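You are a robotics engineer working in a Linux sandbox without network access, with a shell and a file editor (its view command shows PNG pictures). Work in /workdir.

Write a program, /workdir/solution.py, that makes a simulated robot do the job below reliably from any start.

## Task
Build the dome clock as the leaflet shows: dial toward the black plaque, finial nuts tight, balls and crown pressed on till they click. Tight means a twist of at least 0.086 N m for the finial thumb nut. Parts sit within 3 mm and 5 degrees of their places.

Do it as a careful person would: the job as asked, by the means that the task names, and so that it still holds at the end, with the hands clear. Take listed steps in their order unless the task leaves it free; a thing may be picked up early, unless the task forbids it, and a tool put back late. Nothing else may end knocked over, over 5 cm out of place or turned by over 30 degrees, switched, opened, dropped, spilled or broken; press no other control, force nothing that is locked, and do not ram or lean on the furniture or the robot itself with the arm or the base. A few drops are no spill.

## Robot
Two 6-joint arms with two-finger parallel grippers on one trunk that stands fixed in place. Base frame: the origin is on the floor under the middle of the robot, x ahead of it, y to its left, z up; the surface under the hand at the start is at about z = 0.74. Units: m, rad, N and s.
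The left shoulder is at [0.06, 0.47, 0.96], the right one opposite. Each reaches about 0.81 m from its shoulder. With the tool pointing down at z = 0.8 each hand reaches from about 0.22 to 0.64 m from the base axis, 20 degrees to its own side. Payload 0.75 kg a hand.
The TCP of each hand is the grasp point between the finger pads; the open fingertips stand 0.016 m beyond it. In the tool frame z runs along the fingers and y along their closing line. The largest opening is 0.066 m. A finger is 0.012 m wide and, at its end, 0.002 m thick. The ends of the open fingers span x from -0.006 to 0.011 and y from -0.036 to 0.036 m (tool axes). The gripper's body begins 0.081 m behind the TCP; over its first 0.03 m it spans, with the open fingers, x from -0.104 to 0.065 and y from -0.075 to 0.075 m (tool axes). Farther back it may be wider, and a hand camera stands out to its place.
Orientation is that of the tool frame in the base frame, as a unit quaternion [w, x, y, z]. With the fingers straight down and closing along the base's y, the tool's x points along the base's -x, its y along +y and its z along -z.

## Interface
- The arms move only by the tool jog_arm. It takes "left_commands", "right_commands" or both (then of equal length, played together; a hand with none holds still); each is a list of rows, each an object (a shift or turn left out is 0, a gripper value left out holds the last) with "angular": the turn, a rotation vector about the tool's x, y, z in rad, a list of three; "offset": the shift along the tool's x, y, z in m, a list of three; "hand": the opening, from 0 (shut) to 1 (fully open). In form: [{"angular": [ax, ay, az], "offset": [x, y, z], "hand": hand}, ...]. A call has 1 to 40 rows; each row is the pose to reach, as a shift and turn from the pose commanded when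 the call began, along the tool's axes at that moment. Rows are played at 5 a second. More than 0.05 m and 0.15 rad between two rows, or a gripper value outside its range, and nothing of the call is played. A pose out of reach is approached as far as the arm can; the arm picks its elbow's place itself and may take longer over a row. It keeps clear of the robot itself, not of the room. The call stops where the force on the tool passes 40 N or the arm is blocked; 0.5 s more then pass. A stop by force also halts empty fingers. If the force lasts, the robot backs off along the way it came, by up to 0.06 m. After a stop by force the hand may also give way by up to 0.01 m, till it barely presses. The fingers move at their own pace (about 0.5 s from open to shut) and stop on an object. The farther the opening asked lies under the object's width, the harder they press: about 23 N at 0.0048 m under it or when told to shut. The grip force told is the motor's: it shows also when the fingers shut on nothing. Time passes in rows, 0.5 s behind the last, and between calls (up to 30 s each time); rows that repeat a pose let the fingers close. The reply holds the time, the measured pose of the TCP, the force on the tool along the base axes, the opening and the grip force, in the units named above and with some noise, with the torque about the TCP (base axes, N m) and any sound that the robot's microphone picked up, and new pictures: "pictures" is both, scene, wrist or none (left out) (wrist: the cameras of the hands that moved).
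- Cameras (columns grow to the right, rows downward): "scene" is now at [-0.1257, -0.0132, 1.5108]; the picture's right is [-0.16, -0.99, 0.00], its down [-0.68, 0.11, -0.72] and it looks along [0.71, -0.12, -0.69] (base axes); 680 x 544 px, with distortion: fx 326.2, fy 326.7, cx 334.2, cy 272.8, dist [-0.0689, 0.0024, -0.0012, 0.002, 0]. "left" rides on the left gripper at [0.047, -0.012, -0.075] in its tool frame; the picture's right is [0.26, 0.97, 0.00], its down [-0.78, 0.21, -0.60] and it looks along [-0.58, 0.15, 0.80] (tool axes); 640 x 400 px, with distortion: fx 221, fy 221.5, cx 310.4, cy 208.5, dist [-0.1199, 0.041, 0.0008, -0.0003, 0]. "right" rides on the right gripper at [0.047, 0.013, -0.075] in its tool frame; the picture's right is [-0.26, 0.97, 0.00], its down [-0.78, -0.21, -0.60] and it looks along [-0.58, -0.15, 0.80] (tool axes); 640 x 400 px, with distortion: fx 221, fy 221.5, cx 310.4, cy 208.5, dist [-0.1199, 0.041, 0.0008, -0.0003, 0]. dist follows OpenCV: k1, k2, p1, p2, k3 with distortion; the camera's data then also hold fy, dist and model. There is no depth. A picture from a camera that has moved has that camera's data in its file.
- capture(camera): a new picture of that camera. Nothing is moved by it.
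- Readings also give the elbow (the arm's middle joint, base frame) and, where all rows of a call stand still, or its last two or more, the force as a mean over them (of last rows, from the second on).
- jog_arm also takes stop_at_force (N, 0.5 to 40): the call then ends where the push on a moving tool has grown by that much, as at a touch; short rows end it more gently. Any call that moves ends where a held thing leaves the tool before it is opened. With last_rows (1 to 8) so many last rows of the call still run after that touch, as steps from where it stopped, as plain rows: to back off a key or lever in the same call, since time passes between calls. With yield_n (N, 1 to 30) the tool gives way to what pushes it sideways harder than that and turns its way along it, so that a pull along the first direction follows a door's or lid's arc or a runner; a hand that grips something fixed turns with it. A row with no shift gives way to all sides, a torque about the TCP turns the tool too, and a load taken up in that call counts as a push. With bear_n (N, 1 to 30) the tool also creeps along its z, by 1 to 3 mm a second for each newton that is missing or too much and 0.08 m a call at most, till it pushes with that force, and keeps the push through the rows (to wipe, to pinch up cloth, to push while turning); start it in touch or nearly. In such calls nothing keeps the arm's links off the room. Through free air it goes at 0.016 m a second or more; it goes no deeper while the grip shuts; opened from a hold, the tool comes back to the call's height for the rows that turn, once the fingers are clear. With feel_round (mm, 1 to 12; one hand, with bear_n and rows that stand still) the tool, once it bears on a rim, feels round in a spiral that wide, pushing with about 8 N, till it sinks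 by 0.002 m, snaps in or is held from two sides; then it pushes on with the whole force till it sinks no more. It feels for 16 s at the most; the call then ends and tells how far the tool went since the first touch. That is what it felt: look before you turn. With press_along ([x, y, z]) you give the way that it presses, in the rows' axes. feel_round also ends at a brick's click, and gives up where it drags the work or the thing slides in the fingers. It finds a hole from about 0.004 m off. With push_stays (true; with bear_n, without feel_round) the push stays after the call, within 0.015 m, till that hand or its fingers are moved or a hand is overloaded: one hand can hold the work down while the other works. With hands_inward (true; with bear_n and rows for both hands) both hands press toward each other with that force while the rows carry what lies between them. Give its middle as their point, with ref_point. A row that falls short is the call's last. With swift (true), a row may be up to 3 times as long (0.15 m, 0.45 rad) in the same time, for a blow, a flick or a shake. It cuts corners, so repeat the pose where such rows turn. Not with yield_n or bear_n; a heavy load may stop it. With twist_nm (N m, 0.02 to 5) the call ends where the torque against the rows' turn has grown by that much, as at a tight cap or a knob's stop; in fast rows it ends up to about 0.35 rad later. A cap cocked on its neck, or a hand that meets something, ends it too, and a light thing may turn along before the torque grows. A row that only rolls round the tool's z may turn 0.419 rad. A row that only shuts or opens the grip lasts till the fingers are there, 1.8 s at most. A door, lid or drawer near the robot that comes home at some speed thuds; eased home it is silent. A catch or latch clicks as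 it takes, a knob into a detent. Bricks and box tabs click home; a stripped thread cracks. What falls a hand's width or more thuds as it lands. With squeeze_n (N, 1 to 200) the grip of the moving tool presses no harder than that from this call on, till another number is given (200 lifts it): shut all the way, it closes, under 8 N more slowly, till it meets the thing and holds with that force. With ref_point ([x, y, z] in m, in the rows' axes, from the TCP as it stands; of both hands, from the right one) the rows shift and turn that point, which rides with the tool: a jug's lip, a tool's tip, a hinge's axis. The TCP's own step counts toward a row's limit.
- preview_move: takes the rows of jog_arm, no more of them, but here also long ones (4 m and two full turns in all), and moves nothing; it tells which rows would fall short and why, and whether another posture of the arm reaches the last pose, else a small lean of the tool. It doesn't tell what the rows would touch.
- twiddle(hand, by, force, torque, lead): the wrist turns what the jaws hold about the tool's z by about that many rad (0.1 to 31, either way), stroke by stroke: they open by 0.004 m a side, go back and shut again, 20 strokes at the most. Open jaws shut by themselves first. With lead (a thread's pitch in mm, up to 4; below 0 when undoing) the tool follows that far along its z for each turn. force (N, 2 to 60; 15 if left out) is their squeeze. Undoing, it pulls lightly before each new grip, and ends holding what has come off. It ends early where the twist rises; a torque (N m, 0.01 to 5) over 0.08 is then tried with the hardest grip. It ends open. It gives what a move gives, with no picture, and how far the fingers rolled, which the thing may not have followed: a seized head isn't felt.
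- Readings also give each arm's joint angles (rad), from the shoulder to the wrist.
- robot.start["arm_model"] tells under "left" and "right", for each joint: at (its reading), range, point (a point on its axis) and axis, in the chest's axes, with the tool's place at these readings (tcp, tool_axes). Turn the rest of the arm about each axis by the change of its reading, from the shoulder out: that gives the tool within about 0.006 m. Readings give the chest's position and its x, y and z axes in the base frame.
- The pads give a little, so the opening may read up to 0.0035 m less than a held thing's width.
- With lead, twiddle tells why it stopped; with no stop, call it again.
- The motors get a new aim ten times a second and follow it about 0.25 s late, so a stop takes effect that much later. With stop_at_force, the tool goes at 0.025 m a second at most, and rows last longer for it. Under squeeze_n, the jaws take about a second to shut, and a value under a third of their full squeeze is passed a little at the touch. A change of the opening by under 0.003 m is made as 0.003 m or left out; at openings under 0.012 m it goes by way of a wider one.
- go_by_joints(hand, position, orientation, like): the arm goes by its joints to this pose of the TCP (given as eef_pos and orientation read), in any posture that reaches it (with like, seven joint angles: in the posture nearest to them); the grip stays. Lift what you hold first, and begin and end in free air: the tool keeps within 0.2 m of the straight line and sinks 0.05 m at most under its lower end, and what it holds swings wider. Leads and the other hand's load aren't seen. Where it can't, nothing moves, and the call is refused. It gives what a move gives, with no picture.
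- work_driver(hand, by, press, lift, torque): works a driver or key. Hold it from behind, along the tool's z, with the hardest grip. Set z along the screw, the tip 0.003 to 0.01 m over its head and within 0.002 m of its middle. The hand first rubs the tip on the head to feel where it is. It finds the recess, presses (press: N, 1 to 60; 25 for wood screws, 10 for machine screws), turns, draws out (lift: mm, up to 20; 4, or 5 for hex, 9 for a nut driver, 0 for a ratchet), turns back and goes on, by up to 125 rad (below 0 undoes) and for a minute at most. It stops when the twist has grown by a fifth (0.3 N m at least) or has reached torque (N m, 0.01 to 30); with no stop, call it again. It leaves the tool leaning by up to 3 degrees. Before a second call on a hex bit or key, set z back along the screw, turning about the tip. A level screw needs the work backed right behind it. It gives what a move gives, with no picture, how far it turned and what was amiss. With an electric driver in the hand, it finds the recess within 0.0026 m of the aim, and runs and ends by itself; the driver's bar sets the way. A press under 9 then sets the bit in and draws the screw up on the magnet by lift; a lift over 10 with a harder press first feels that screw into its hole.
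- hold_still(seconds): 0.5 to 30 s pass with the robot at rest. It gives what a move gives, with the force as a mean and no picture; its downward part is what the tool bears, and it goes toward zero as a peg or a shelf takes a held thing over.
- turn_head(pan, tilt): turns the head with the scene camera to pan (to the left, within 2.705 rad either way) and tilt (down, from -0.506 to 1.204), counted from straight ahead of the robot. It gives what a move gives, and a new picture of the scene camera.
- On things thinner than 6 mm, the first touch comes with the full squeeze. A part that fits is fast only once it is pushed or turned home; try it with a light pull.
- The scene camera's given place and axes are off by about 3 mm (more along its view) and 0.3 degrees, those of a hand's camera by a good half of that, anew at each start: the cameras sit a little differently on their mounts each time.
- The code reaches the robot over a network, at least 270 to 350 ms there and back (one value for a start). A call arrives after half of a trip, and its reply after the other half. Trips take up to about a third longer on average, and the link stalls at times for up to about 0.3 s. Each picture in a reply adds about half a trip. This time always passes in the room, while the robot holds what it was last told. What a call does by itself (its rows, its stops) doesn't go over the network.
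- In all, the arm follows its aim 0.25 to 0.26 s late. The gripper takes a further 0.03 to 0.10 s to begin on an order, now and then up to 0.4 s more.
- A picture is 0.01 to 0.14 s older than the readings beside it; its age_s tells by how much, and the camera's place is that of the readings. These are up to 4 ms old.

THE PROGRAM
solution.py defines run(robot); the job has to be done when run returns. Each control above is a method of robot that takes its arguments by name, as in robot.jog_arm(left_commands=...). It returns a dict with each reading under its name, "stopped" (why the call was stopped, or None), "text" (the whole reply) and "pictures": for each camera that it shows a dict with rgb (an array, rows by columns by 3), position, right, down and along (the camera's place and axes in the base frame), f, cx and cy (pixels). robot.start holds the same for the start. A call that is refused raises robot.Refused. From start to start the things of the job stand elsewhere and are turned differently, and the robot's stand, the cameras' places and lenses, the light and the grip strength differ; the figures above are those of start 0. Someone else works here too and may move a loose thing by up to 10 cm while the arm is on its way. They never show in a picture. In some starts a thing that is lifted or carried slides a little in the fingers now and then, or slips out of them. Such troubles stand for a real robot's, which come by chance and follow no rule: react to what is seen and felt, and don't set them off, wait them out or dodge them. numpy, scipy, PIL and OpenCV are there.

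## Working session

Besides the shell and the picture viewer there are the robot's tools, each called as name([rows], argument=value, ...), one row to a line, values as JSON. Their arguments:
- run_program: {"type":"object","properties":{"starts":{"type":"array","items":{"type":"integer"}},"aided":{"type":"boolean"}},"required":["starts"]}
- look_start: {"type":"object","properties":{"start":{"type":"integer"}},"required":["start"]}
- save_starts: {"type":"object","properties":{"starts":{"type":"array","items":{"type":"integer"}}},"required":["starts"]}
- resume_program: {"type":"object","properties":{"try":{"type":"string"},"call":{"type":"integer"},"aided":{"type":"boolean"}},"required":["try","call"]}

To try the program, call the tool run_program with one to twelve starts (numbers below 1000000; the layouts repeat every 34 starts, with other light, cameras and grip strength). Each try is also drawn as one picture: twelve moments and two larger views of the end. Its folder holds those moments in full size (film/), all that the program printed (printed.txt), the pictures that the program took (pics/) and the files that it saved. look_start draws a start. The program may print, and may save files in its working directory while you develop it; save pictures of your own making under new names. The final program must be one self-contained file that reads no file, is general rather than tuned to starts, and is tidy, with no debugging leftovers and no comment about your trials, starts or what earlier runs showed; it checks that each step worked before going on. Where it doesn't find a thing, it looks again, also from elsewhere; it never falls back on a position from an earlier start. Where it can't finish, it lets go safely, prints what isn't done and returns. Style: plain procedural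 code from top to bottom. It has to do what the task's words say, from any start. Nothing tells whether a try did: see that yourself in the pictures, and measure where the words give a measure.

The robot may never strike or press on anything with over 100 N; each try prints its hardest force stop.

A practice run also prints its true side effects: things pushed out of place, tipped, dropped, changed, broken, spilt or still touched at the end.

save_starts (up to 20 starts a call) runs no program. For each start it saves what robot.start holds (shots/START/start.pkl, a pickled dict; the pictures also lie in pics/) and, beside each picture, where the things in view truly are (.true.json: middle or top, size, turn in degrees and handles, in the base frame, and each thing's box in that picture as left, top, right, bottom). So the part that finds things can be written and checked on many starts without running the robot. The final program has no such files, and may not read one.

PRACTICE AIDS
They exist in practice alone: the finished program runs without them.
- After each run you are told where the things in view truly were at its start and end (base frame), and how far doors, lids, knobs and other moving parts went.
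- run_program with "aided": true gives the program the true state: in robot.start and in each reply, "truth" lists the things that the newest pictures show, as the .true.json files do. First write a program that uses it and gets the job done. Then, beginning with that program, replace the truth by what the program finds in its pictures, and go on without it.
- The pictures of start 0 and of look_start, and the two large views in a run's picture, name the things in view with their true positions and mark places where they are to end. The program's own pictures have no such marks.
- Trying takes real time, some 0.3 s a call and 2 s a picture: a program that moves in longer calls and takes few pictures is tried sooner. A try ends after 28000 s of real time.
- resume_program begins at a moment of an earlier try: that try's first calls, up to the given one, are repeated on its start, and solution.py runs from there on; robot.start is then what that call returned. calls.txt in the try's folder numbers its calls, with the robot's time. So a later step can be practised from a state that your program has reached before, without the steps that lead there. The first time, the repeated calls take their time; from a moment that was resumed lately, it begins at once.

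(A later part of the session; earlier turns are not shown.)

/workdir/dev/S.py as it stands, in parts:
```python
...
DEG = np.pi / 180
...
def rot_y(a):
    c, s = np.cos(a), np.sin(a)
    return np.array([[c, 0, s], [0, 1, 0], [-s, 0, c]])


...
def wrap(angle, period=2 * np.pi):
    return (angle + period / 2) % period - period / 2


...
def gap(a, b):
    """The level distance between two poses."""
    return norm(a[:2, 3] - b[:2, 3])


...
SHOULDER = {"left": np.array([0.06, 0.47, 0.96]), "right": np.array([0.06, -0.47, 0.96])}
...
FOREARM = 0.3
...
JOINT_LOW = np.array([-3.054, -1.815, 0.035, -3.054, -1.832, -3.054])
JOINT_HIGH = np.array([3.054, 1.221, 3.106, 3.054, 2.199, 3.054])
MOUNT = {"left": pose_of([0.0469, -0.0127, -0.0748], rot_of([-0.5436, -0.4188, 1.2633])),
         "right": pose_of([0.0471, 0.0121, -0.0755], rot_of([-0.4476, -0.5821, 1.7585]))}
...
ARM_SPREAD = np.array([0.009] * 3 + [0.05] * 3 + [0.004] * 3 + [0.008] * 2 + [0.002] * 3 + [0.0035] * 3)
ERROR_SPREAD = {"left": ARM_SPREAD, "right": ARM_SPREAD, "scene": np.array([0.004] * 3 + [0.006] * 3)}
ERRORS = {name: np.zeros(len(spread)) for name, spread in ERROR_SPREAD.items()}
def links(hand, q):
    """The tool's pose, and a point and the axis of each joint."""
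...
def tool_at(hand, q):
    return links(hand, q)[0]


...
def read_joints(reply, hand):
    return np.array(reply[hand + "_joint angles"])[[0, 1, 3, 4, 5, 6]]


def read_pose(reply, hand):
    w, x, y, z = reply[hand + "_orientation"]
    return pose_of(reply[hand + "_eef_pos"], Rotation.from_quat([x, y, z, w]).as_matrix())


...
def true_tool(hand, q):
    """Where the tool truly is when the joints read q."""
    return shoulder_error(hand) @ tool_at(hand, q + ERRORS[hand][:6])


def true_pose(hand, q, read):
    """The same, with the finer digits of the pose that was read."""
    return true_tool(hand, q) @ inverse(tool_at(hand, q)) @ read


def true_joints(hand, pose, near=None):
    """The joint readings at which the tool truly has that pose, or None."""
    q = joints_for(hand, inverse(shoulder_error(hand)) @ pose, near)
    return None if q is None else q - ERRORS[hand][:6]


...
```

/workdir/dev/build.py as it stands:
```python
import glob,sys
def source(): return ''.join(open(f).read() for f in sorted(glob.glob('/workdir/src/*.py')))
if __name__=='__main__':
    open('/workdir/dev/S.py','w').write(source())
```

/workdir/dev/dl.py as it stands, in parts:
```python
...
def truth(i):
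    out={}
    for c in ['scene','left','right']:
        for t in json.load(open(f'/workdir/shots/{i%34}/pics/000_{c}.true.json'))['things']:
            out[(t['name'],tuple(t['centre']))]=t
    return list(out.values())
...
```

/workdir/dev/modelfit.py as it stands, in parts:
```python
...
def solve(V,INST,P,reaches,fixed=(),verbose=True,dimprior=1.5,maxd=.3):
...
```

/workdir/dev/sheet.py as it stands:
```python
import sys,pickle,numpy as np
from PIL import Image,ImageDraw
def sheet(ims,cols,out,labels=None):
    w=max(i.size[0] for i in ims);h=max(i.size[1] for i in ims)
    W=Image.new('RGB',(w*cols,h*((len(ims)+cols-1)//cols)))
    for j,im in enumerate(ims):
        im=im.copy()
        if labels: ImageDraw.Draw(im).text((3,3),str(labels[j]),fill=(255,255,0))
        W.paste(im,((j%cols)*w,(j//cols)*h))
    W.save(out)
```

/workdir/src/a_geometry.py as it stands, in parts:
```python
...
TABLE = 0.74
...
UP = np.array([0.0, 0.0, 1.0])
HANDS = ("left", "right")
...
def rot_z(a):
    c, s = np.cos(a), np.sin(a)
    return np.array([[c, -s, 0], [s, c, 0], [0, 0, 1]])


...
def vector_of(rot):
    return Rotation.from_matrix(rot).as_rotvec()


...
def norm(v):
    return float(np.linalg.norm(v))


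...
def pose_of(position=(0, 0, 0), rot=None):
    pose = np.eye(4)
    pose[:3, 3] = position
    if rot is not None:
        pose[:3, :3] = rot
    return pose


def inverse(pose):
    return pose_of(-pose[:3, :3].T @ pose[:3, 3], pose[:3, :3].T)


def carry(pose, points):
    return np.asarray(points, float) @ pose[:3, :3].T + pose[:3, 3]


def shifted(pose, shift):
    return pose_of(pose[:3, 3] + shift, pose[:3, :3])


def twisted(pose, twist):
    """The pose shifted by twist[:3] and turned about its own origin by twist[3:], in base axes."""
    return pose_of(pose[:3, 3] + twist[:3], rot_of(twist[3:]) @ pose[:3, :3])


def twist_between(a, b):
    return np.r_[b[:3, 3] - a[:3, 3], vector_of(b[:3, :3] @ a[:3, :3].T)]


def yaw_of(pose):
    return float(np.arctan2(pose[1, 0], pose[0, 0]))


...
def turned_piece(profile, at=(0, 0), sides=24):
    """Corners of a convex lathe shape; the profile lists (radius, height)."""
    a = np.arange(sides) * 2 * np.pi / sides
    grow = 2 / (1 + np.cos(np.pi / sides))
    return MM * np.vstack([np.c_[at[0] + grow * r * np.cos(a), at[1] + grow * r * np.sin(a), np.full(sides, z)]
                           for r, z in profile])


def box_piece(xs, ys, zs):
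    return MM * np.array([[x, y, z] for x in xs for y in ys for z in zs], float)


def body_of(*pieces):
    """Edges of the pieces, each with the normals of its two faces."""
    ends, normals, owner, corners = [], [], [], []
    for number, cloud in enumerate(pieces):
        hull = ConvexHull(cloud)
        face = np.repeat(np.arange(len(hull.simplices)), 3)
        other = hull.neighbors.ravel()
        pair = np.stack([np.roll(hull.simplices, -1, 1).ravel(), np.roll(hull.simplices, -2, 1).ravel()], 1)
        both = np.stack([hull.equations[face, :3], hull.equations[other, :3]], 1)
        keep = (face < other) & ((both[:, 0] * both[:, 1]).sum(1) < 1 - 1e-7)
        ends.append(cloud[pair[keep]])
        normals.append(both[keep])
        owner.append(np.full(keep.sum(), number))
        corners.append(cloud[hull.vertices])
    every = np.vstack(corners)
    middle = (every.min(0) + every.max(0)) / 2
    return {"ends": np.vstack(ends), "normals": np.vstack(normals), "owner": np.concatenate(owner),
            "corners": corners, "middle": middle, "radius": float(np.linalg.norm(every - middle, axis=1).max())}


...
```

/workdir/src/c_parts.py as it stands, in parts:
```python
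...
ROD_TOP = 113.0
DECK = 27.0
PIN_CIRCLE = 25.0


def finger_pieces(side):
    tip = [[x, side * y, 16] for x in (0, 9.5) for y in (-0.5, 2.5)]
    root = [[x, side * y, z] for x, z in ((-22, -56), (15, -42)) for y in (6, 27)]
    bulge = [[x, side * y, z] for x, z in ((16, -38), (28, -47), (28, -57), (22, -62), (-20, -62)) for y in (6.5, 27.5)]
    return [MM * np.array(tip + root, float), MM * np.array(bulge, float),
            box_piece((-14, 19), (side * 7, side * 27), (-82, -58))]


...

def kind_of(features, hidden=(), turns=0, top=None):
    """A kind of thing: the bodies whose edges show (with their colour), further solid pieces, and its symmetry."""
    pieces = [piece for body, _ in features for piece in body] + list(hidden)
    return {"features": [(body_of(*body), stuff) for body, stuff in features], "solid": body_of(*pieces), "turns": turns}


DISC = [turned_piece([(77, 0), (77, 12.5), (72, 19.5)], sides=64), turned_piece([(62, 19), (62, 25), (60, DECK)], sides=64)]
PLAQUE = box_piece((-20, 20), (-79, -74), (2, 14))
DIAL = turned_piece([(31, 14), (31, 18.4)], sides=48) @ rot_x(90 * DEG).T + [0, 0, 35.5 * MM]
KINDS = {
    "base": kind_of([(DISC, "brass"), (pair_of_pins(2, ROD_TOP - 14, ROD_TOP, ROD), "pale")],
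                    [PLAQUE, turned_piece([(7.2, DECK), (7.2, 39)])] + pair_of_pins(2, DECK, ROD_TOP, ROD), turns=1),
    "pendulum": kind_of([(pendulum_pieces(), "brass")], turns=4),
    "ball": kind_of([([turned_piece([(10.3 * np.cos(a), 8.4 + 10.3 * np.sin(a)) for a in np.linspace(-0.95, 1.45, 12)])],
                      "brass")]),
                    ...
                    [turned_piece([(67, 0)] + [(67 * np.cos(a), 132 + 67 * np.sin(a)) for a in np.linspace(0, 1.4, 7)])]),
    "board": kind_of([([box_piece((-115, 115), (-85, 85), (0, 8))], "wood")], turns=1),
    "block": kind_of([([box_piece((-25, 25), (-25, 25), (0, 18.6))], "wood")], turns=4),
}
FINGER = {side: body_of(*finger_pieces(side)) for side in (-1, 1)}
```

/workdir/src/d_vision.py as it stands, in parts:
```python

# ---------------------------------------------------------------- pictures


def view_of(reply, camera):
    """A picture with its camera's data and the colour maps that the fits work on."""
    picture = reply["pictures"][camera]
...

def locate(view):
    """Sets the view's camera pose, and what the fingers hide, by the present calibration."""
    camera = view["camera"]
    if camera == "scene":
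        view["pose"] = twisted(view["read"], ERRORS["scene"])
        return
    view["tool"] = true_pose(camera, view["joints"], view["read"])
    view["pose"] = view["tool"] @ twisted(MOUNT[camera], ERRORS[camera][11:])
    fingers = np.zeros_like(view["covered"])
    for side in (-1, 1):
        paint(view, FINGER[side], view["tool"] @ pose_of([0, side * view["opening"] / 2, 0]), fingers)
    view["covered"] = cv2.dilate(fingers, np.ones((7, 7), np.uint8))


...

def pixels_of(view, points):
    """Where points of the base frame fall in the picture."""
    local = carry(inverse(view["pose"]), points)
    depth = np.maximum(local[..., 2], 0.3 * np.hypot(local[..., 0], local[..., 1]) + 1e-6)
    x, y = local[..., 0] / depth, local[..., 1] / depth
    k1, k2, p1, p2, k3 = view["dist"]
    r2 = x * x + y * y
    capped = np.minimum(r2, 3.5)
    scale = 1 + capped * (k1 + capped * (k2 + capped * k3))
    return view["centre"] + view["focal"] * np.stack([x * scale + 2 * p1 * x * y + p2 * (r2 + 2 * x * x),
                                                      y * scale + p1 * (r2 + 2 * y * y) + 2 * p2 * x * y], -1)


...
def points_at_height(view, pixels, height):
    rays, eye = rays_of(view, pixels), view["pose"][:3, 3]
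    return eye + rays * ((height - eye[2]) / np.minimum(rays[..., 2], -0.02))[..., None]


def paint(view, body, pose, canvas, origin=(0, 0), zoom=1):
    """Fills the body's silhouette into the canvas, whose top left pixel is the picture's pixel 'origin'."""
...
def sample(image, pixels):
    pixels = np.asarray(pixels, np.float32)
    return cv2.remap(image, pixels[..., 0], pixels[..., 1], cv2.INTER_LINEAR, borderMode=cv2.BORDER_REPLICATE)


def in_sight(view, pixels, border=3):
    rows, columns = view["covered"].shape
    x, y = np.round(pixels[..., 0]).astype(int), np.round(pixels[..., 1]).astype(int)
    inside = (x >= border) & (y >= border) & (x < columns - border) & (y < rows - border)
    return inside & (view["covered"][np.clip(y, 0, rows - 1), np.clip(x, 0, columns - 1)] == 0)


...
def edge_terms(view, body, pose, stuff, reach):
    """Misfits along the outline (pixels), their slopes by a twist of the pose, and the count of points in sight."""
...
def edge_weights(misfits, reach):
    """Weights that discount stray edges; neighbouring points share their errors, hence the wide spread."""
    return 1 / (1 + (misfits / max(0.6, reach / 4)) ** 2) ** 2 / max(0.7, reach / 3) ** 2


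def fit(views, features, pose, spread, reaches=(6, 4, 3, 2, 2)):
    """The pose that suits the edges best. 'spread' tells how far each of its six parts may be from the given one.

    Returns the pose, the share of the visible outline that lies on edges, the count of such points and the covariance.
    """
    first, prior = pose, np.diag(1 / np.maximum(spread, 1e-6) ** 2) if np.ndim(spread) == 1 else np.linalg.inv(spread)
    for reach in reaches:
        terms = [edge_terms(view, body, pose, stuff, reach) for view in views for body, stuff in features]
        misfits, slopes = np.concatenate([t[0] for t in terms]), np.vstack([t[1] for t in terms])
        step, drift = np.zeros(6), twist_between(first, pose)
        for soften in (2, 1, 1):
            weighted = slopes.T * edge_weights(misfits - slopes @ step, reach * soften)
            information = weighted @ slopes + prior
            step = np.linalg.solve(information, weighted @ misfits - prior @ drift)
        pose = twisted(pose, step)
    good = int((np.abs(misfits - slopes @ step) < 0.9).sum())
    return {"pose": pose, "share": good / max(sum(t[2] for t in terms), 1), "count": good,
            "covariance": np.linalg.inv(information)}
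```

View /workdir/tmp/a.png

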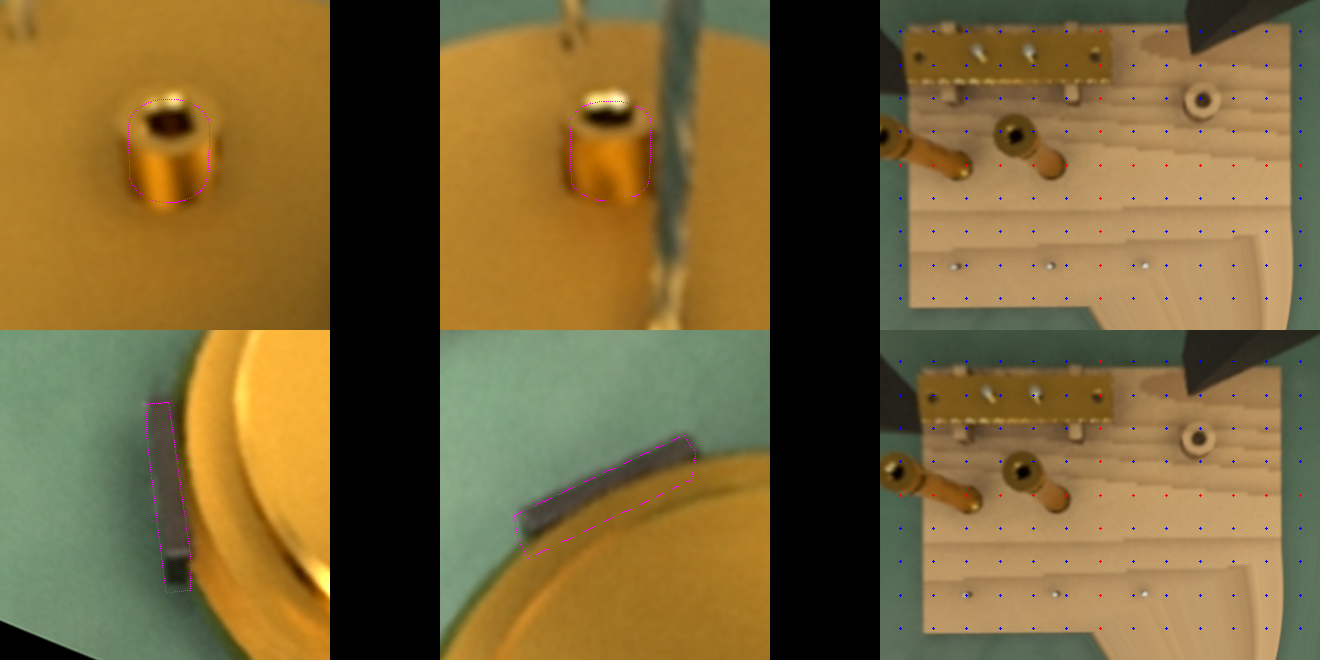

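```bash
cd /workdir; python3 - <<'E'
s=open('src/c_parts.py').read()
s=s.replace("turned_piece([(7.2, DECK), (7.2, 39)])","turned_piece([(8.7, DECK), (8.7, SOCKET_TOP)])").replace("DECK = 27.0\n","DECK = 27.0\nSOCKET_TOP = 39.5\n")
s=s.replace("PLAQUE = box_piece((-20, 20), (-79, -74), (2, 14))","PLAQUE = box_piece((-19.5, 19.5), (-78.7, -74), (2, 13))")
s=s.replace('''"wood")], turns=1),
    "block"''','''"wood")],
                     [box_piece((x - 4, x + 4), (33, 82), (8, 20)) for x in (-85, -15)]
                     + [turned_piece([(2, 8), (2, 15)], (x, -60), 8) for x in (-85, -28, 28)]
                     + [turned_piece([(11, 8), (11, 22)], (59, 33), 12)], turns=1),
    "block"''')
s=s.replace('''def kind_of(features, hidden=(), turns=0, top=None):''','''def skin_of(pieces):
    """Points all over the pieces' faces, closer together on small pieces."""
    clouds = []
    for cloud in pieces:
        spacing = np.clip(np.ptp(cloud, axis=0).min() / 8, 0.002, 0.007)
        spacing = max(spacing, np.sort(np.ptp(cloud, axis=0))[1] / 30)
        points = []
        for triangle in cloud[ConvexHull(cloud).simplices]:
            count = int(np.linalg.norm(triangle - np.roll(triangle, 1, 0), axis=1).max() / spacing) + 1
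            a, b = np.triu_indices(count + 1)
            points.append(np.c_[a, b - a, count - b] / count @ triangle)
        points = np.vstack(points)
        clouds.append(points[np.unique(np.round(points / spacing), axis=0, return_index=True)[1]])
    return np.vstack(clouds)


def kind_of(features, hidden=(), turns=0):''')
s=s.replace('''    return {"features": [(body_of(*body), stuff) for body, stuff in features], "solid": body_of(*pieces), "turns": turns}''','''    return {"features": [(body_of(*body), stuff) for body, stuff in features], "solid": body_of(*pieces),
            "skin": skin_of(pieces), "hull": block_of(np.vstack(pieces)), "turns": turns}''')
s+='''PALM = [block_of(box_piece((-34, 30), (-76, 76), (-112, -81))), block_of(box_piece((0, 66), (-38, 38), (-125, -69))),
        block_of(box_piece((-105, 0), (-45, 45), (-165, -81))), block_of(box_piece((-45, 45), (-55, 55), (-230, -110)))]
FINGER_BLOCKS = {side: [block_of(piece) for piece in finger_pieces(side)] for side in (-1, 1)}
'''
open('src/c_parts.py','w').write(s)
s=open('src/a_geometry.py').read()
s=s.replace('''def body_of(*pieces):''','''def block_of(cloud):
    """A convex piece for clearance checks: its corners and the planes of its faces and of its bounding box."""
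    hull = ConvexHull(cloud)
    box = np.c_[np.r_[np.eye(3), -np.eye(3)], np.r_[-cloud.max(0), cloud.min(0)]]
    planes = np.vstack([hull.equations, box])
    return {"corners": cloud[hull.vertices], "planes": planes[np.unique(np.round(planes[:, :3] * 4), axis=0, return_index=True)[1]]}


def body_of(*pieces):''')
s=s.replace('''def yaw_of(pose):''','''def between(a, b, share):
    return twisted(a, twist_between(a, b) * share)


def spun(pose, angle):
    return pose @ pose_of(rot=rot_z(angle))


def yaw_of(pose):''')
open('src/a_geometry.py','w').write(s)

s=open('src/d_vision.py').read()
s=s.replace('''# ---------------------------------------------------------------- pictures

''','''# ---------------------------------------------------------------- pictures

COLOUR_GAIN = {camera: np.ones(3, np.float32) for camera in ERRORS}

''')
a=s.index('def locate(view)'); b=s.index('def pixels_of')
s=s[:a]+'''def camera_pose(view):
    camera = view["camera"]
    if camera == "scene":
        return twisted(view["read"], ERRORS["scene"])
    return true_pose(camera, view["joints"], view["read"]) @ twisted(MOUNT[camera], ERRORS[camera][11:])


def locate(view):
    """Sets the view's camera pose, and what the fingers hide, by the present calibration."""
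    view["pose"] = camera_pose(view)
    if view["camera"] != "scene":
        view["tool"] = true_pose(view["camera"], view["joints"], view["read"])
        fingers = np.zeros_like(view["covered"])
        for side in (-1, 1):
            paint(view, FINGER[side], view["tool"] @ pose_of([0, side * view["opening"] / 2, 0]), fingers)
        view["covered"] = cv2.dilate(fingers, np.ones((7, 7), np.uint8))


def add_colour_maps(view, rgb):
    """Balances the colours on the green table top, then tells brass, wood and table apart."""
    soft = cv2.GaussianBlur(rgb, (0, 0), 0.7)
    red, green, blue = soft[::4, ::4].transpose(2, 0, 1)
    felt = (green > 1.1 * red) & (green > 1.03 * blue) & (blue > 0.6 * green) & (green > 35)
    if felt.mean() > 0.08:
        gain = np.array([0.8, 1.0, 0.79]) / np.median(soft[::4, ::4][felt] / green[felt][:, None], axis=0)
        COLOUR_GAIN[view["camera"]] = np.clip(gain, 0.8, 1.25).astype(np.float32)
    red, green, blue = (soft * COLOUR_GAIN[view["camera"]]).transpose(2, 0, 1)
    top = np.maximum(red, green)
    blueness = (blue + 3) / (top + 3)
    glint = (green > 195) & (green - blue > 70)
    view["rgb"] = rgb * COLOUR_GAIN[view["camera"]]
    view["table"] = ((green > 1.1 * red) & (blueness > 0.62) & (blueness < 0.95)).astype(np.float32)
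    view["brass"] = np.maximum(np.clip((0.50 - blueness) / 0.1, 0, 1) * (top > 22), glint).astype(np.float32)
    view["wood"] = ((red > 1.18 * green) & (blueness > 0.42) & (blueness < 0.68) & (red > 45)).astype(np.float32)


'''+s[b:]
a=s.index('def fit(views')
s=s[:a]+'''def fit(view, features, pose, spread, reaches=(6, 4, 3, 2, 2)):
    """The pose that suits the picture's edges best, starting from one that is good to 'spread' (or that covariance).

    Also tells the share of the visible outline that lies on edges, the count of such points, and the
    information and pull that the edges alone put on a twist of the pose. Blur and gloss make outlines
    look a little fatter or thinner, so that is fitted along as a seventh unknown.
    """
    first, prior = pose, np.zeros((7, 7))
    prior[:6, :6] = np.diag(1 / np.maximum(spread, 1e-6) ** 2) if np.ndim(spread) == 1 else np.linalg.inv(spread)
    prior[6, 6] = 1 / 0.35 ** 2
    for reach in reaches:
        terms = [edge_terms(view, body, pose, stuff, reach) for body, stuff in features]
        misfits, slopes = np.concatenate([t[0] for t in terms]), np.vstack([t[1] for t in terms])
        slopes = np.c_[slopes, np.ones(len(slopes))]
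        step, drift = np.zeros(7), np.r_[twist_between(first, pose), 0]
        for soften in (2, 1, 1):
            weighted = slopes.T * edge_weights(misfits - slopes @ step, reach * soften) * min(1, 120 / max(len(misfits), 1))
            step = np.linalg.solve(weighted @ slopes + prior, weighted @ misfits - prior @ drift)
        pose = twisted(pose, step[:6])
    good = int((np.abs(misfits - slopes @ step) < 1.0).sum())
    whole, pull = weighted @ slopes, weighted @ (misfits - slopes[:, :6] @ step[:6])
    by_swell = whole[:6, 6] / (whole[6, 6] + prior[6, 6])
    return {"pose": pose, "share": good / max(sum(t[2] for t in terms), 1), "count": good,
            "information": whole[:6, :6] - np.outer(by_swell, whole[6, :6]), "pull": pull[:6] - by_swell * pull[6]}


def match(view, body, stuff, pose, within):
    """Shifts the body level by up to 'within' (m) to where its silhouette best covers the stuff: score and pose."""
    middle = carry(pose, body["middle"])
    centre = pixels_of(view, middle)
    scale = np.linalg.norm(pixels_of(view, middle + 1e-3 * np.eye(3)) - centre, axis=1).max() / 1e-3
    if not in_picture(view, centre, -0.4 * body["radius"] * scale):
        return -1.0, pose
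    zoom = min(1.0, 24 / (body["radius"] * scale))
    half, slack = int(1.5 * body["radius"] * scale * zoom) + 4, int(within * scale * zoom) + 1
    origin = centre - half / zoom + 0.5 / zoom - 0.5
    inner = paint(view, body, pose, np.zeros((2 * half, 2 * half), np.uint8), origin, zoom)
    width = 2 * int(np.clip(0.25 * body["radius"] * scale * zoom, 2, 6)) + 1
    ring = cv2.dilate(inner, cv2.getStructuringElement(cv2.MORPH_ELLIPSE, (width, width))) - inner
    steps = (np.arange(2 * (half + slack)) - slack + 0.5) / zoom - 0.5
    pixels = origin + np.stack(np.meshgrid(steps, steps), -1)
    visible = in_sight(view, pixels, 0).astype(np.float32)
    shown = sample(view[stuff], pixels) * visible
    hit, area, spill, rim = [cv2.matchTemplate(image, shape.astype(np.float32), cv2.TM_CCORR)
                             for shape in (inner, ring) for image in (shown, visible)]
    score = hit / np.maximum(area, 0.55 * inner.sum() + 1) - spill / np.maximum(rim, 0.3 * ring.sum() + 1)
    row, column = np.unravel_index(score.argmax(), score.shape)
    moved = points_at_height(view, centre + (np.array([column, row]) - slack) / zoom, middle[2])
    return float(score.max()), shifted(pose, moved - middle)
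'''
s=s.replace('''def in_sight(view, pixels, border=3):
    rows, columns = view["covered"].shape
    x, y = np.round(pixels[..., 0]).astype(int), np.round(pixels[..., 1]).astype(int)
    inside = (x >= border) & (y >= border) & (x < columns - border) & (y < rows - border)
    return inside & (''','''def in_picture(view, pixels, border=3):
    return ((pixels >= border) & (pixels <= np.array(view["covered"].shape[::-1]) - 1 - border)).all(-1)


def in_sight(view, pixels, border=3):
    rows, columns = view["covered"].shape
    x, y = np.round(pixels[..., 0]).astype(int), np.round(pixels[..., 1]).astype(int)
    return in_picture(view, pixels, border) & (''')
open('src/d_vision.py','w').write(s)
E
cat > src/e_world.py <<'E'


# ---------------------------------------------------------------- what is where, and the calibration

THINGS = {}  # by name: kind, pose, stay, and where it is: "loose", "built", or the hand that holds it
STAYS = []  # each time a thing rested somewhere: its pose, the guess before, and its sightings
DOUBT = {"errors": None}
STANDING = np.array([0.05, 0.05, 0.0003, 0.002, 0.002, 1.0])
VIEW_NOISE = np.diag([0.00025] * 3 + [0.001] * 3) ** 2


def put(name, kind, pose, spread=STANDING, where="loose"):
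    """Notes that a thing has come to rest at about this pose."""
    stay = {"pose": pose, "guess": pose, "prior": np.diag(1 / np.square(spread)), "sightings": []}
    THINGS[name] = {"name": name, "kind": kind, "stay": stay, "where": where}
    STAYS.append(stay)
    return THINGS[name]


def place_of(thing):
    if thing["where"] in HANDS:
        return tool_now(thing["where"]) @ thing["in_hand"]
    return thing["stay"]["pose"]


def error_slopes(view, point):
    """How a pose at this point, fixed to the view's camera, moves with each of the calibration's unknowns."""
    camera, eye = view["camera"], camera_pose(view)[:3, 3]

    def turns(axes, origins):
        return np.c_[np.cross(axes, point - origins), axes]

    def shifts(axes):
        return np.c_[axes, np.zeros((3, 3))]

    if camera == "scene":
        rows, first = [shifts(np.eye(3)), turns(np.eye(3), eye)], 2 * len(ARM_SPREAD)
    else:
        tool, origins, axes = links(camera, view["joints"] + ERRORS[camera][:6])
        rows = [turns(axes, origins), shifts(np.eye(3)), turns(np.eye(3)[:2], SHOULDER[camera]),
                shifts(tool[:3, :3].T), turns(tool[:3, :3].T, eye)]
        first = HANDS.index(camera) * len(ARM_SPREAD)
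    rows = np.vstack(rows)
    slopes = np.zeros((6, 2 * len(ARM_SPREAD) + 6))
    slopes[:, first:first + len(rows)] = rows.T
    return slopes


def add_sighting(thing, view, found):
    soften = np.linalg.inv(np.eye(6) + found["information"] @ VIEW_NOISE * (9 if view["camera"] == "scene" else 1))
    sighting = {key: view.get(key) for key in ("camera", "joints", "read")}
    sighting.update(relative=inverse(view["pose"]) @ found["pose"], information=soften @ found["information"],
                    pull=soften @ found["pull"])
    thing["stay"]["sightings"].append(sighting)


def stay_terms(stay):
    """The normal equations of a stay's sightings; the unknowns are a twist of its pose, then the calibration."""
    count = 6 + 2 * len(ARM_SPREAD) + 6
    normal, pull = np.zeros((count, count)), np.zeros(count)
    normal[:6, :6], pull[:6] = stay["prior"], stay["prior"] @ twist_between(stay["pose"], stay["guess"])
    for sighting in stay["sightings"]:
        seen = camera_pose(sighting) @ sighting["relative"]
        off = twist_between(seen, stay["pose"])
        slopes = np.c_[np.eye(6), -error_slopes(sighting, seen[:3, 3])]
        strain = sighting["pull"] - sighting["information"] @ off
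        weight = 1.0
        if sighting.get("tried"):
            weight = 1 / (1 + strain @ np.linalg.solve(sighting["information"] + np.diag([1e4] * 3 + [10] * 3), strain) / 30)
        sighting["tried"] = True
        normal += weight * slopes.T @ sighting["information"] @ slopes
        pull += weight * slopes.T @ strain
    return normal, pull


def calibrate(rounds=2):
    """Fits the arms' and cameras' errors and all resting poses to all sightings so far."""
    spread = np.concatenate(list(ERROR_SPREAD.values()))
    current = [thing["stay"] for thing in THINGS.values()]
    STAYS[:] = [stay for stay in STAYS if len(stay["sightings"]) > 1 or any(stay is other for other in current)]
    for _ in range(rounds):
        errors = np.concatenate(list(ERRORS.values()))
        normal, pull = np.diag(1 / spread ** 2), -errors / spread ** 2
        for stay in STAYS:
            own, own_pull = stay_terms(stay)
            stay["doubt"] = np.linalg.inv(own[:6, :6])
            stay["follows"], stay["step"] = -stay["doubt"] @ own[:6, 6:], stay["doubt"] @ own_pull[:6]
            normal += own[6:, 6:] + own[6:, :6] @ stay["follows"]
            pull += own_pull[6:] - own[6:, :6] @ stay["step"]
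        DOUBT["errors"] = np.linalg.inv(normal)
        step = DOUBT["errors"] @ pull
        for name, part in zip(ERRORS, np.split(errors + step, [len(ARM_SPREAD), 2 * len(ARM_SPREAD)])):
            ERRORS[name] = part
        for stay in STAYS:
            stay["pose"] = twisted(stay["pose"], stay["step"] + stay["follows"] @ step)


def doubt_in_view(thing, view):
    """The covariance of the thing's pose as this view's camera would see it."""
    stay = thing["stay"]
    if "doubt" not in stay:
        calibrate(1)
    slopes = stay["follows"] - error_slopes(view, stay["pose"][:3, 3])
    return stay["doubt"] + slopes @ DOUBT["errors"] @ slopes.T + 4 * VIEW_NOISE


def without_others(view, name=None):
    """The view with all brass things but this one counted as covered."""
    others = np.zeros_like(view["covered"])
    for thing in THINGS.values():
        if thing["name"] != name and thing["kind"] not in ("board", "block"):
            body, pose = KINDS[thing["kind"]]["features"][0][0], place_of(thing)
            if thing["where"] == view["camera"]:
                pose = view["tool"] @ thing["in_hand"]
            middle = carry(inverse(view["pose"]) @ pose, body["middle"])
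            if middle[2] > 0.3 * norm(middle):
                paint(view, body, pose, others)
    return dict(view, covered=view["covered"] | cv2.dilate(others, np.ones((5, 5), np.uint8)))
E
cat > src/f_motion.py <<'E'


# ---------------------------------------------------------------- moving the soft arms

NOW = {"robot": None, "reply": None, "heard": ""}
ARMS = {hand: {"aim": None, "trim": np.zeros(6), "way": np.zeros(6), "opening": 0.066} for hand in HANDS}
WIDEST = 0.066
DEAD_BAND = np.array([0.0055, 0.010, 0.006, 0.003, 0.003, 0.0065])


def order(control, **arguments):
    reply = NOW["reply"] = getattr(NOW["robot"], control)(**arguments)
    NOW["heard"] += " ".join(str(value) for key, value in reply.items() if "sound" in key)
    return reply


def tool_now(hand):
    return true_pose(hand, read_joints(NOW["reply"], hand), read_pose(NOW["reply"], hand))


def joints_now(hand):
    q = read_joints(NOW["reply"], hand)
    fine = true_joints(hand, tool_now(hand), q)
    return q if fine is None or np.abs(fine - q).max() > 0.02 else fine


def width_now(hand):
    return NOW["reply"][hand + "_gripper_width"]


def held_by(hand):
    return next((thing for thing in THINGS.values() if thing["where"] == hand), None)


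def aim_for(hand, q):
    """The pose to command so that the joints, which sag and trail, come to rest at q."""
    tool, origins, _ = links(hand, q)
    out = [norm((point - SHOULDER[hand])[:2]) for point in (origins[2], origins[3], tool[:3, 3] - 0.1 * tool[:3, 2])]
    sag = np.array([0, 0.010 - 0.037 * np.dot(out, [0.45, 0.3, 0.6]), -0.003, 0, 0, 0])
    return tool_at(hand, q + sag + ARMS[hand]["trim"] + DEAD_BAND * ARMS[hand]["way"])


def play(hand, aims, opening=None, **options):
    """Sends poses to command as rows, with more between them where they lie far apart."""
    arm, rows = ARMS[hand], []
    for aim in aims:
        last = rows[-1] if rows else arm["aim"]
        twist = twist_between(last, aim)
        count = int(max(norm(twist[:3]) / 0.045, norm(twist[3:]) / 0.14)) + 1
        rows += [between(last, aim, k / count) for k in range(1, count + 1)]
    if opening is not None:
        arm["opening"] = float(np.clip(opening, 0, WIDEST))
    while rows:
        steps = [inverse(arm["aim"]) @ row for row in rows[:40]]
        count = next((k for k, step in enumerate(steps) if norm(vector_of(step[:3, :3])) > 2.5), len(steps))
        commands = [{"offset": step[:3, 3].tolist(), "angular": vector_of(step[:3, :3]).tolist()} for step in steps[:count]]
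        if opening is not None:
            commands[0]["hand"] = arm["opening"] / WIDEST
        more = options if count == len(rows) else dict(options, pictures="none")
        reply = order("jog_arm", **{hand + "_commands": commands, "pictures": "none", **more})
        arm["aim"], rows = rows[count - 1], rows[count:]
        if reply["stopped"] or "commanded pose is now" in reply["text"]:
            arm.update(aim=read_pose(reply, hand), trim=np.zeros(6))
            return False
    return True


def set_opening(hand, opening, **options):
    play(hand, [ARMS[hand]["aim"]] * 2, opening, **options)


def picture(hand):
    play(hand, [ARMS[hand]["aim"]], pictures="wrist")
    return view_of(NOW["reply"], hand)


def slide(hand, goal, pace=0.02, learn=True, start=None, **options):
    """One straight move to the goal; what it falls short by is added to later moves."""
    arm, aims = ARMS[hand], []
    start = tool_now(hand) if start is None else start
    twist, q = twist_between(start, goal), joints_now(hand)
    count = int(max(norm(twist[:3]) / pace, norm(twist[3:]) / (4 * pace))) + 1
    q = true_joints(hand, start, q)
    for k in range(1, count + 1):
        ahead = None if q is None else true_joints(hand, between(start, goal, k / count), q)
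        if ahead is None:
            raise RuntimeError("a straight move leaves the reach of the %s arm" % hand)
        arm["way"] = np.where(np.abs(ahead - q) * count > 0.25 * DEAD_BAND, np.sign(ahead - q), arm["way"])
        q = ahead
        aims.append(aim_for(hand, q))
    done = play(hand, aims + aims[-1:], **options)
    if done and learn:
        arm["trim"] = np.clip(arm["trim"] + 0.8 * np.clip(q - joints_now(hand), -0.015, 0.015), -0.06, 0.06)
    return done


def settle(hand, goal, tolerance=0.0015, tries=4, **options):
    """Straight moves till the tool is at the goal; its height may be off by twice the tolerance."""
    for _ in range(tries):
        if not slide(hand, goal, **options):
            return False
        off = goal[:3, 3] - tool_now(hand)[:3, 3]
        if norm(off * [1, 1, 0.5]) < tolerance:
            break
    return True


def swing(hand, q):
    """Goes by the joints to these angles."""
    arm, here = ARMS[hand], joints_now(hand)
    arm.update(trim=np.zeros(6), way=np.sign(q - here))
    aim = aim_for(hand, q)
    x, y, z, w = Rotation.from_matrix(aim[:3, :3]).as_quat().tolist()
    reply = order("go_by_joints", hand=hand, position=aim[:3, 3].tolist(), orientation=[w, x, y, z],
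                  like=np.insert(q, 2, 0.0).tolist())
    arm["aim"] = read_pose(reply, hand) if reply["stopped"] else aim
    return not reply["stopped"]
E
cat > src/g_planning.py <<'E'


# ---------------------------------------------------------------- clearance, postures and ways

ROOM = {"leaflet": np.zeros((0, 3)), "free": None}
PARKED = np.array([0.1, -0.75, 2.0, 0.0, 1.75, 0.0])
FLIP = pose_of(rot=np.diag([-1.0, 1.0, -1.0]))


def own_body_points():
    a, z = np.meshgrid(np.arange(0, 6.28, 0.15), np.arange(0.83, 1.03, 0.02))
    radius = np.where(z < 0.92, 0.115, 0.075)
    column = np.c_[(radius * np.cos(a)).ravel(), (radius * np.sin(a)).ravel(), z.ravel()]
    x, y = np.meshgrid(np.arange(0.02, 0.161, 0.02), np.arange(-0.7, 0.7, 0.02))
    plate = np.c_[x.ravel(), y.ravel(), np.full(x.size, 0.845)]
    return np.vstack([plate, plate[x.ravel() > 0.15] - 0.03 * UP, plate[x.ravel() > 0.15] - 0.06 * UP]
                     + [column + SHOULDER[hand] * [1, 1, 0] for hand in HANDS])


OWN_BODY = own_body_points()


def obstacles(but=(), extra=()):
    """Points on everything that stands about, but for the named things."""
    clouds = [carry(place_of(thing), KINDS[thing["kind"]]["skin"]) for thing in THINGS.values()
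              if thing["name"] not in but and thing["where"] not in HANDS]
    return np.vstack(clouds + [ROOM["leaflet"], OWN_BODY] + list(extra))


def block_distance(block, points, limit):
    low, high = block["corners"].min(0) - limit, block["corners"].max(0) + limit
    points = points[((points > low) & (points < high)).all(1)]
    if len(points) == 0:
        return limit
    return min(limit, float((points @ block["planes"][:, :3].T + block["planes"][:, 3]).max(1).min()))


def clearance(hand, q, opening, cloud, load=None, limit=0.02):
    """The least room (m) that fingers, hand, forearm and a load (kind, pose in the hand) have at these joint angles.

    The table counts as an obstacle for all but the fingertips and the load, which only must not enter it.
    """
    tool = true_tool(hand, q)
    middle = carry(tool, [0, 0, -0.06])
    near = cloud[np.abs(cloud - middle).max(1) < (0.36 if load else 0.2)]
    local = carry(inverse(tool), near)
    rooms = [limit]
    for block in PALM:
        rooms += [block_distance(block, local, limit + 0.002) - 0.002, carry(tool, block["corners"])[:, 2].min() - TABLE - 0.001]
    for side in (-1, 1):
        shift = np.array([0, side * opening / 2, 0])
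        for block in FINGER_BLOCKS[side]:
            low = carry(tool, block["corners"] + shift)[:, 2].min() - TABLE
            rooms += [block_distance(block, local - shift, limit), limit if low > 0.0008 else low - 0.0008]
    if load:
        hull = KINDS[load[0]]["hull"]
        low = carry(tool @ load[1], hull["corners"])[:, 2].min() - TABLE
        rooms += [block_distance(hull, carry(inverse(load[1]), local), limit), low + 0.005]
    _, origins, _ = links(hand, q)
    elbow, wrist = origins[2], origins[3]
    tall = cloud[cloud[:, 2] > min(elbow[2], wrist[2]) - 0.08]
    if len(tall):
        share = np.clip((tall - elbow) @ (wrist - elbow) / FOREARM ** 2, 0, 1)
        rooms.append(np.linalg.norm(tall - elbow - share[:, None] * (wrist - elbow), axis=1).min() - 0.05)
    return min(rooms)


def strain(q):
    """How awkward a posture is: near a stop, stretched out, or with a straight wrist (1 is a lot)."""
    if q is None or (q < JOINT_LOW + 0.1).any() or (q > JOINT_HIGH - 0.1).any() or q[2] < 0.5 or abs(q[3]) > 2.0:
        return np.inf
    return (max(0.0, 0.95 - q[2]) / 0.45) ** 2 + (max(0.0, 0.45 - abs(q[4])) / 0.25) ** 2 + 0.15 * q[3] ** 2 + 0.01 * q[5] ** 2


def joints_along(hand, poses, near=None):
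    """Joint angles for the poses in turn, in one posture, or None where that can't be."""
    path = []
    for pose in poses:
        q = true_joints(hand, pose, path[-1] if path else near)
        if strain(q) == np.inf or (path and np.abs(q - path[-1]).max() > 0.9):
            return None
        path.append(q)
    return path


def way_room(hand, stops, opening, cloud, load, enough):
    """The least room along a way by the joints; close to its ends less is asked for."""
    least = np.inf
    ends = [true_tool(hand, stops[k])[:3, 3] for k in (0, -1)]
    for a, b in zip(stops, stops[1:]):
        count = int(np.abs((b - a) * [1, 1, 1, 0.4, 0.5, 0.3]).max() / 0.035) + 2
        for q in np.linspace(a, b, count)[1:]:
            away = min(norm(true_tool(hand, q)[:3, 3] - end) for end in ends)
            wanted = min(0.03, 0.002 + 0.3 * away)
            least = min(least, clearance(hand, q, opening, cloud, load, 0.031) - wanted)
            if least < enough:
                return least
    return least


def travel(hand, goal):
    """Takes the arm to these joint angles by a way that keeps clear of things, leaning it back where need be."""
    other = HANDS[1 - HANDS.index(hand)]
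    if np.abs(joints_now(other) - PARKED).max() > 0.15 and goal is not PARKED:
        travel(other, PARKED)
    here, thing = joints_now(hand), held_by(hand)
    if np.abs(goal - here).max() < 0.02:
        return
    load, cloud = thing and (thing["kind"], thing["in_hand"]), obstacles()
    back = np.array([0, -1.0, 0, 0, 0, 0])
    ways = [[here, goal]]
    for lean in (0.15, 0.3, 0.5, 0.8):
        for tuck in (0, -0.6, 0.6):
            up = lean * (back + [0, 0, tuck, 0, -min(tuck, 0), 0])
            ways += [[here, (here + goal) / 2 + up, goal], [here, here + up, goal + up, goal]]
    best = (-np.inf, None)
    for stops in ways:
        stops = [np.clip(q, JOINT_LOW + [0.05, 0.05, 0.4, 0.05, 0.05, 0.05], JOINT_HIGH - 0.05) for q in stops]
        room = way_room(hand, stops, width_now(hand), cloud, load, best[0])
        best = max(best, (room, stops), key=lambda way: way[0])
        if room >= 0:
            break
    if best[0] < -0.015:
        raise RuntimeError("the %s arm has no clear way" % hand)
    for q in best[1][1:]:
        if not swing(hand, q):
            raise RuntimeError("the %s arm was stopped on its way" % hand)
E
python3 - <<'E'
import sys,time; sys.path.insert(0,'/workdir/dev')
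t=time.time()
from du import *
print(time.time()-t,{k:len(v['skin']) for k,v in KINDS.items()},{k:len(v['hull']['planes']) for k,v in KINDS.items()},len(OWN_BODY))
print(tool_at('left',PARKED))
E
```

```text
0.7804293632507324 {'base': 4886, 'pendulum': 1940, 'ball': 282, 'pillar': 1246, 'platform': 2174, 'nut': 452, 'movement': 2886, 'crown': 433, 'dome': 3608, 'board': 4382, 'block': 1674} {'base': 63, 'pendulum': 66, 'ball': 178, 'pillar': 30, 'platform': 16, 'nut': 74, 'movement': 44, 'crown': 78, 'dome': 86, 'board': 13, 'block': 6} 1624
[[-0.99  0.1   0.14  0.21]
 [ 0.1   1.   -0.01  0.45]
 [-0.14  0.   -0.99  1.12]
 [ 0.    0.    0.    1.  ]]
```

```bash
cd /workdir; cat >> src/e_world.py <<'E'


def pixel_doubt(view, point, covariance):
    """How many pixels a point with this covariance may be off."""
    slope = (pixels_of(view, point + 1e-4 * np.eye(3)) - pixels_of(view, point)) / 1e-4
    return float(np.sqrt(np.linalg.eigvalsh(slope.T @ covariance @ slope)[-1]))


def measure(thing, view, within=0.0):
    """Fits a resting thing in the view, first seeking it 'within' so far of its place. None if it doesn't show well."""
    kind, pose = KINDS[thing["kind"]], thing["stay"]["pose"]
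    body, stuff = kind["features"][0]
    middle = carry(inverse(view["pose"]) @ pose, body["middle"])
    if middle[2] < 0.45 * norm(middle):
        return None
    covariance, view = doubt_in_view(thing, view), without_others(view, thing["name"])
    doubt = pixel_doubt(view, pose[:3, 3], covariance[:3, :3])
    if doubt > 1.5 or within:
        covariance = covariance + np.diag([within, within, 0, 0, 0, 0]) ** 2
        score, pose = match(view, body, stuff, pose, max(within, 3 * np.sqrt(np.trace(covariance[:3, :3]))))
        if score < 0.45:
            return None
    size = body["radius"] / norm(middle) * view["focal"][0]
    reaches = [reach for reach in (12, 8, 5, 3) if reach < max(3.5, min(size / 3.5, 3 * doubt + 3 + 1000 * within))]
    found = fit(view, kind["features"], pose, covariance, reaches + [2, 2])
    return found if found["share"] > 0.45 and found["count"] >= 12 else None


def notice(view, names=None):
    """Adds a sighting for each loose thing that shows where it is expected, the large ones first."""
    seen = []
    for thing in sorted(THINGS.values(), key=lambda thing: -KINDS[thing["kind"]]["features"][0][0]["radius"]):
        if thing["where"] == "loose" and (names is None or thing["name"] in names):
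            found = measure(thing, view)
            if found:
                add_sighting(thing, view, found)
                seen.append(thing["name"])
                if len(seen) == 1 and norm(twist_between(thing["stay"]["pose"], found["pose"])[:3]) > 0.002:
                    calibrate()
                    locate(view)
    calibrate()
    locate(view)
    return seen
E
cat >> dev/du.py <<'E'
NAMES={'clock base':'base','pendulum':'pendulum','clock pillar':'pillar','clock platform':'platform','clock movement':'movement','glass dome':'dome','pendulum ball':'ball','finial thumb nut':'nut','clock crown':'crown','clock parts board':'board','crown block':'block'}
def truth_poses(T):
    out=[]
    for t in T:
        k=NAMES.get(t['name'])
        if not k: continue
        x,y,z=t['centre']; R=rot_z(t['yaw']*DEG); foot=t['foot_top_z'][0]
        if k in('nut','crown') and t['tilt']>45:
            R=R@rot_z(np.pi*(k=='crown'))@rot_y(np.pi/2); p=np.array([x,y,foot+{'nut':.008,'crown':.0084}[k]])-R[:,2]*{'nut':.014,'crown':.017}[k]
        else: p=np.array([x,y,.7595 if k=='platform' and abs(foot-.76)<.002 else foot])+R@[0,{'base':.001,'movement':.002}.get(k,0),0]
        out.append((k,pose_of(p,R)))
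    return out
def seed(T,noise=0,spread=None,rng=np.random.default_rng(0)):
    THINGS.clear(); STAYS.clear(); n={}
    for k,p in truth_poses(T):
        n[k]=n.get(k,-1)+1; name=k+(str(n[k]) if k in('ball','nut','pillar') else '')
        put(name,k,twisted(p,np.r_[rng.normal(size=2)*noise,0,0,0,rng.normal()*noise*5]),np.array([.01,.01,.0003,.002,.002,.1]) if spread is None else spread)
def compare(T):
    P=truth_poses(T); out=[]
    for t in THINGS.values():
        c=[p for k,p in P if k==t['kind']]
        if not c: continue
        p=place_of(t); mid=KINDS[t['kind']]['features'][0][0]['middle']*(t['kind'] in('nut','crown','ball')); q=min(c,key=lambda q:gap(p,q)); n=KINDS[t['kind']]['turns']
        ang=wrap(yaw_of(p)-yaw_of(q),2*np.pi/n)/DEG if n else np.arccos(np.clip(p[:3,2]@q[:3,2],-1,1))/DEG
        out.append((t['name'],(carry(p,mid)-carry(q,mid))*1e3,ang,len(t['stay']['sightings'])))
    return out
def pcompare(T): print('; '.join(f"{n} {d[0]:.1f},{d[1]:.1f},{d[2]:.1f} {a:.1f}° n{k}" for n,d,a,k in compare(T)))
E
cat > tmp/c1.py <<'E'
import sys,time; sys.path.insert(0,'/workdir/dev')
from du import *
V=load(sys.argv[1]); T=truth(12); seed(T,.005)
for n,v in enumerate([V[k] for k in (2,3,9,13,8,36,37,38,39,40,41,4,5,6,42,43,44,45)]):
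    t=time.time(); locate(v); seen=notice(v); print(v['camera'],round(time.time()-t,2),seen, np.round(ERRORS[v['camera']][3:6]*1e3))
pcompare(T)
for h in HANDS: print(h,(ERRORS[h]*1e3).round(1))
print(np.sqrt(np.diag(DOUBT['errors']))[:17]*1e3)
E
python3 tmp/c1.py 005_start12
```

```text
left 0.16 ['board', 'base', 'platform', 'pillar1', 'crown', 'nut0', 'nut1', 'ball1'] [-21. -17.  21.]
left 0.11 ['board', 'base', 'platform', 'pillar0', 'pillar1'] [-29. -13.  23.]
left 0.07 ['pillar0', 'pillar1'] [-30. -16.  25.]
left 0.16 ['board', 'base', 'platform', 'pillar0', 'pillar1', 'pendulum', 'ball0', 'ball1', 'ball2', 'ball3'] [-24. -26.  28.]
left 0.11 ['board', 'base', 'platform', 'pillar0', 'pillar1', 'pendulum', 'ball0', 'ball3'] [-25. -17.  27.]
right 0.19 ['board', 'base', 'platform', 'movement', 'pillar0', 'pillar1', 'pendulum', 'nut1', 'ball1'] [ 12. -31.  50.]
right 0.18 ['board', 'base', 'platform', 'movement', 'pillar0', 'pillar1', 'pendulum', 'nut0', 'nut1', 'ball0', 'ball1', 'ball2'] [ -4. -36.  58.]
right 0.16 ['board', 'base', 'platform', 'block', 'crown'] [ -4. -38.  70.]
right 0.22 ['board', 'base', 'platform', 'movement', 'block', 'pillar1', 'ball1'] [ -0. -34.  59.]
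right 0.17 ['board', 'base', 'platform', 'movement', 'block', 'nut1', 'ball0'] [ -1. -34.  57.]
right 0.16 ['base', 'movement', 'block', 'dome'] [ -1. -49.  59.]
left 0.23 ['board', 'platform', 'pillar0', 'pendulum', 'ball0', 'ball2', 'ball3'] [-25. -22.  25.]
left 0.1 ['platform', 'pendulum', 'ball3'] [-25. -21.  25.]
left 0.16 ['board', 'base', 'platform', 'pillar0', 'pillar1', 'pendulum', 'ball0', 'ball2', 'ball3'] [-25. -20.  25.]
right 0.18 ['board', 'base', 'block', 'nut1', 'ball1'] [ -1. -46.  58.]
right 0.19 ['board', 'base', 'platform', 'movement', 'block'] [ -0. -45.  58.]
right 0.2 ['board', 'base', 'platform', 'movement', 'block', 'pillar1'] [ -0. -46.  58.]
right 0.2 ['board', 'base', 'platform', 'pillar0', 'pillar1', 'pendulum', 'nut1', 'ball0'] [ -1. -47.  59.]
base 2.8,-0.1,1.0 0.5° n15; pendulum 1.5,1.8,-0.4 1.2° n8; pillar0 1.4,1.9,-0.0 0.0° n9; pillar1 1.2,1.4,-0.2 0.1° n11; platform 1.3,1.5,-0.1 0.5° n15; movement 3.6,-0.7,-0.4 -0.8° n7; dome 0.8,-0.5,0.0 0.0° n1; ball0 0.7,1.9,0.0 0.0° n7; ball1 2.4,-0.1,-0.1 0.0° n6; ball2 1.3,1.9,0.1 0.0° n4; ball3 2.1,1.8,0.1 0.0° n5; nut0 2.8,0.4,-0.0 0.9° n2; nut1 3.6,-0.7,0.1 2.6° n6; crown 2.5,-1.7,-0.1 3.0° n2; board 1.4,1.5,0.1 0.5° n15; block 2.8,-1.0,-0.2 0.3° n7
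left [  5.9  -0.5   2.4 -25.  -20.4  24.8  -1.9  -0.4  -0.1   4.6   1.4  -1.4   0.1  -1.3   0.7  -4.1  -0.2]
right [  2.4 -15.4  12.7  -0.8 -46.9  58.9  -2.9  -1.5   3.2   0.2  12.7  -0.4   0.2  -0.8   2.4  -1.2   0.1]
[3.73 3.57 2.44 0.83 2.79 3.58 2.41 2.07 1.71 2.17 2.34 0.32 0.47 0.95 1.46 1.04 3.48]
```

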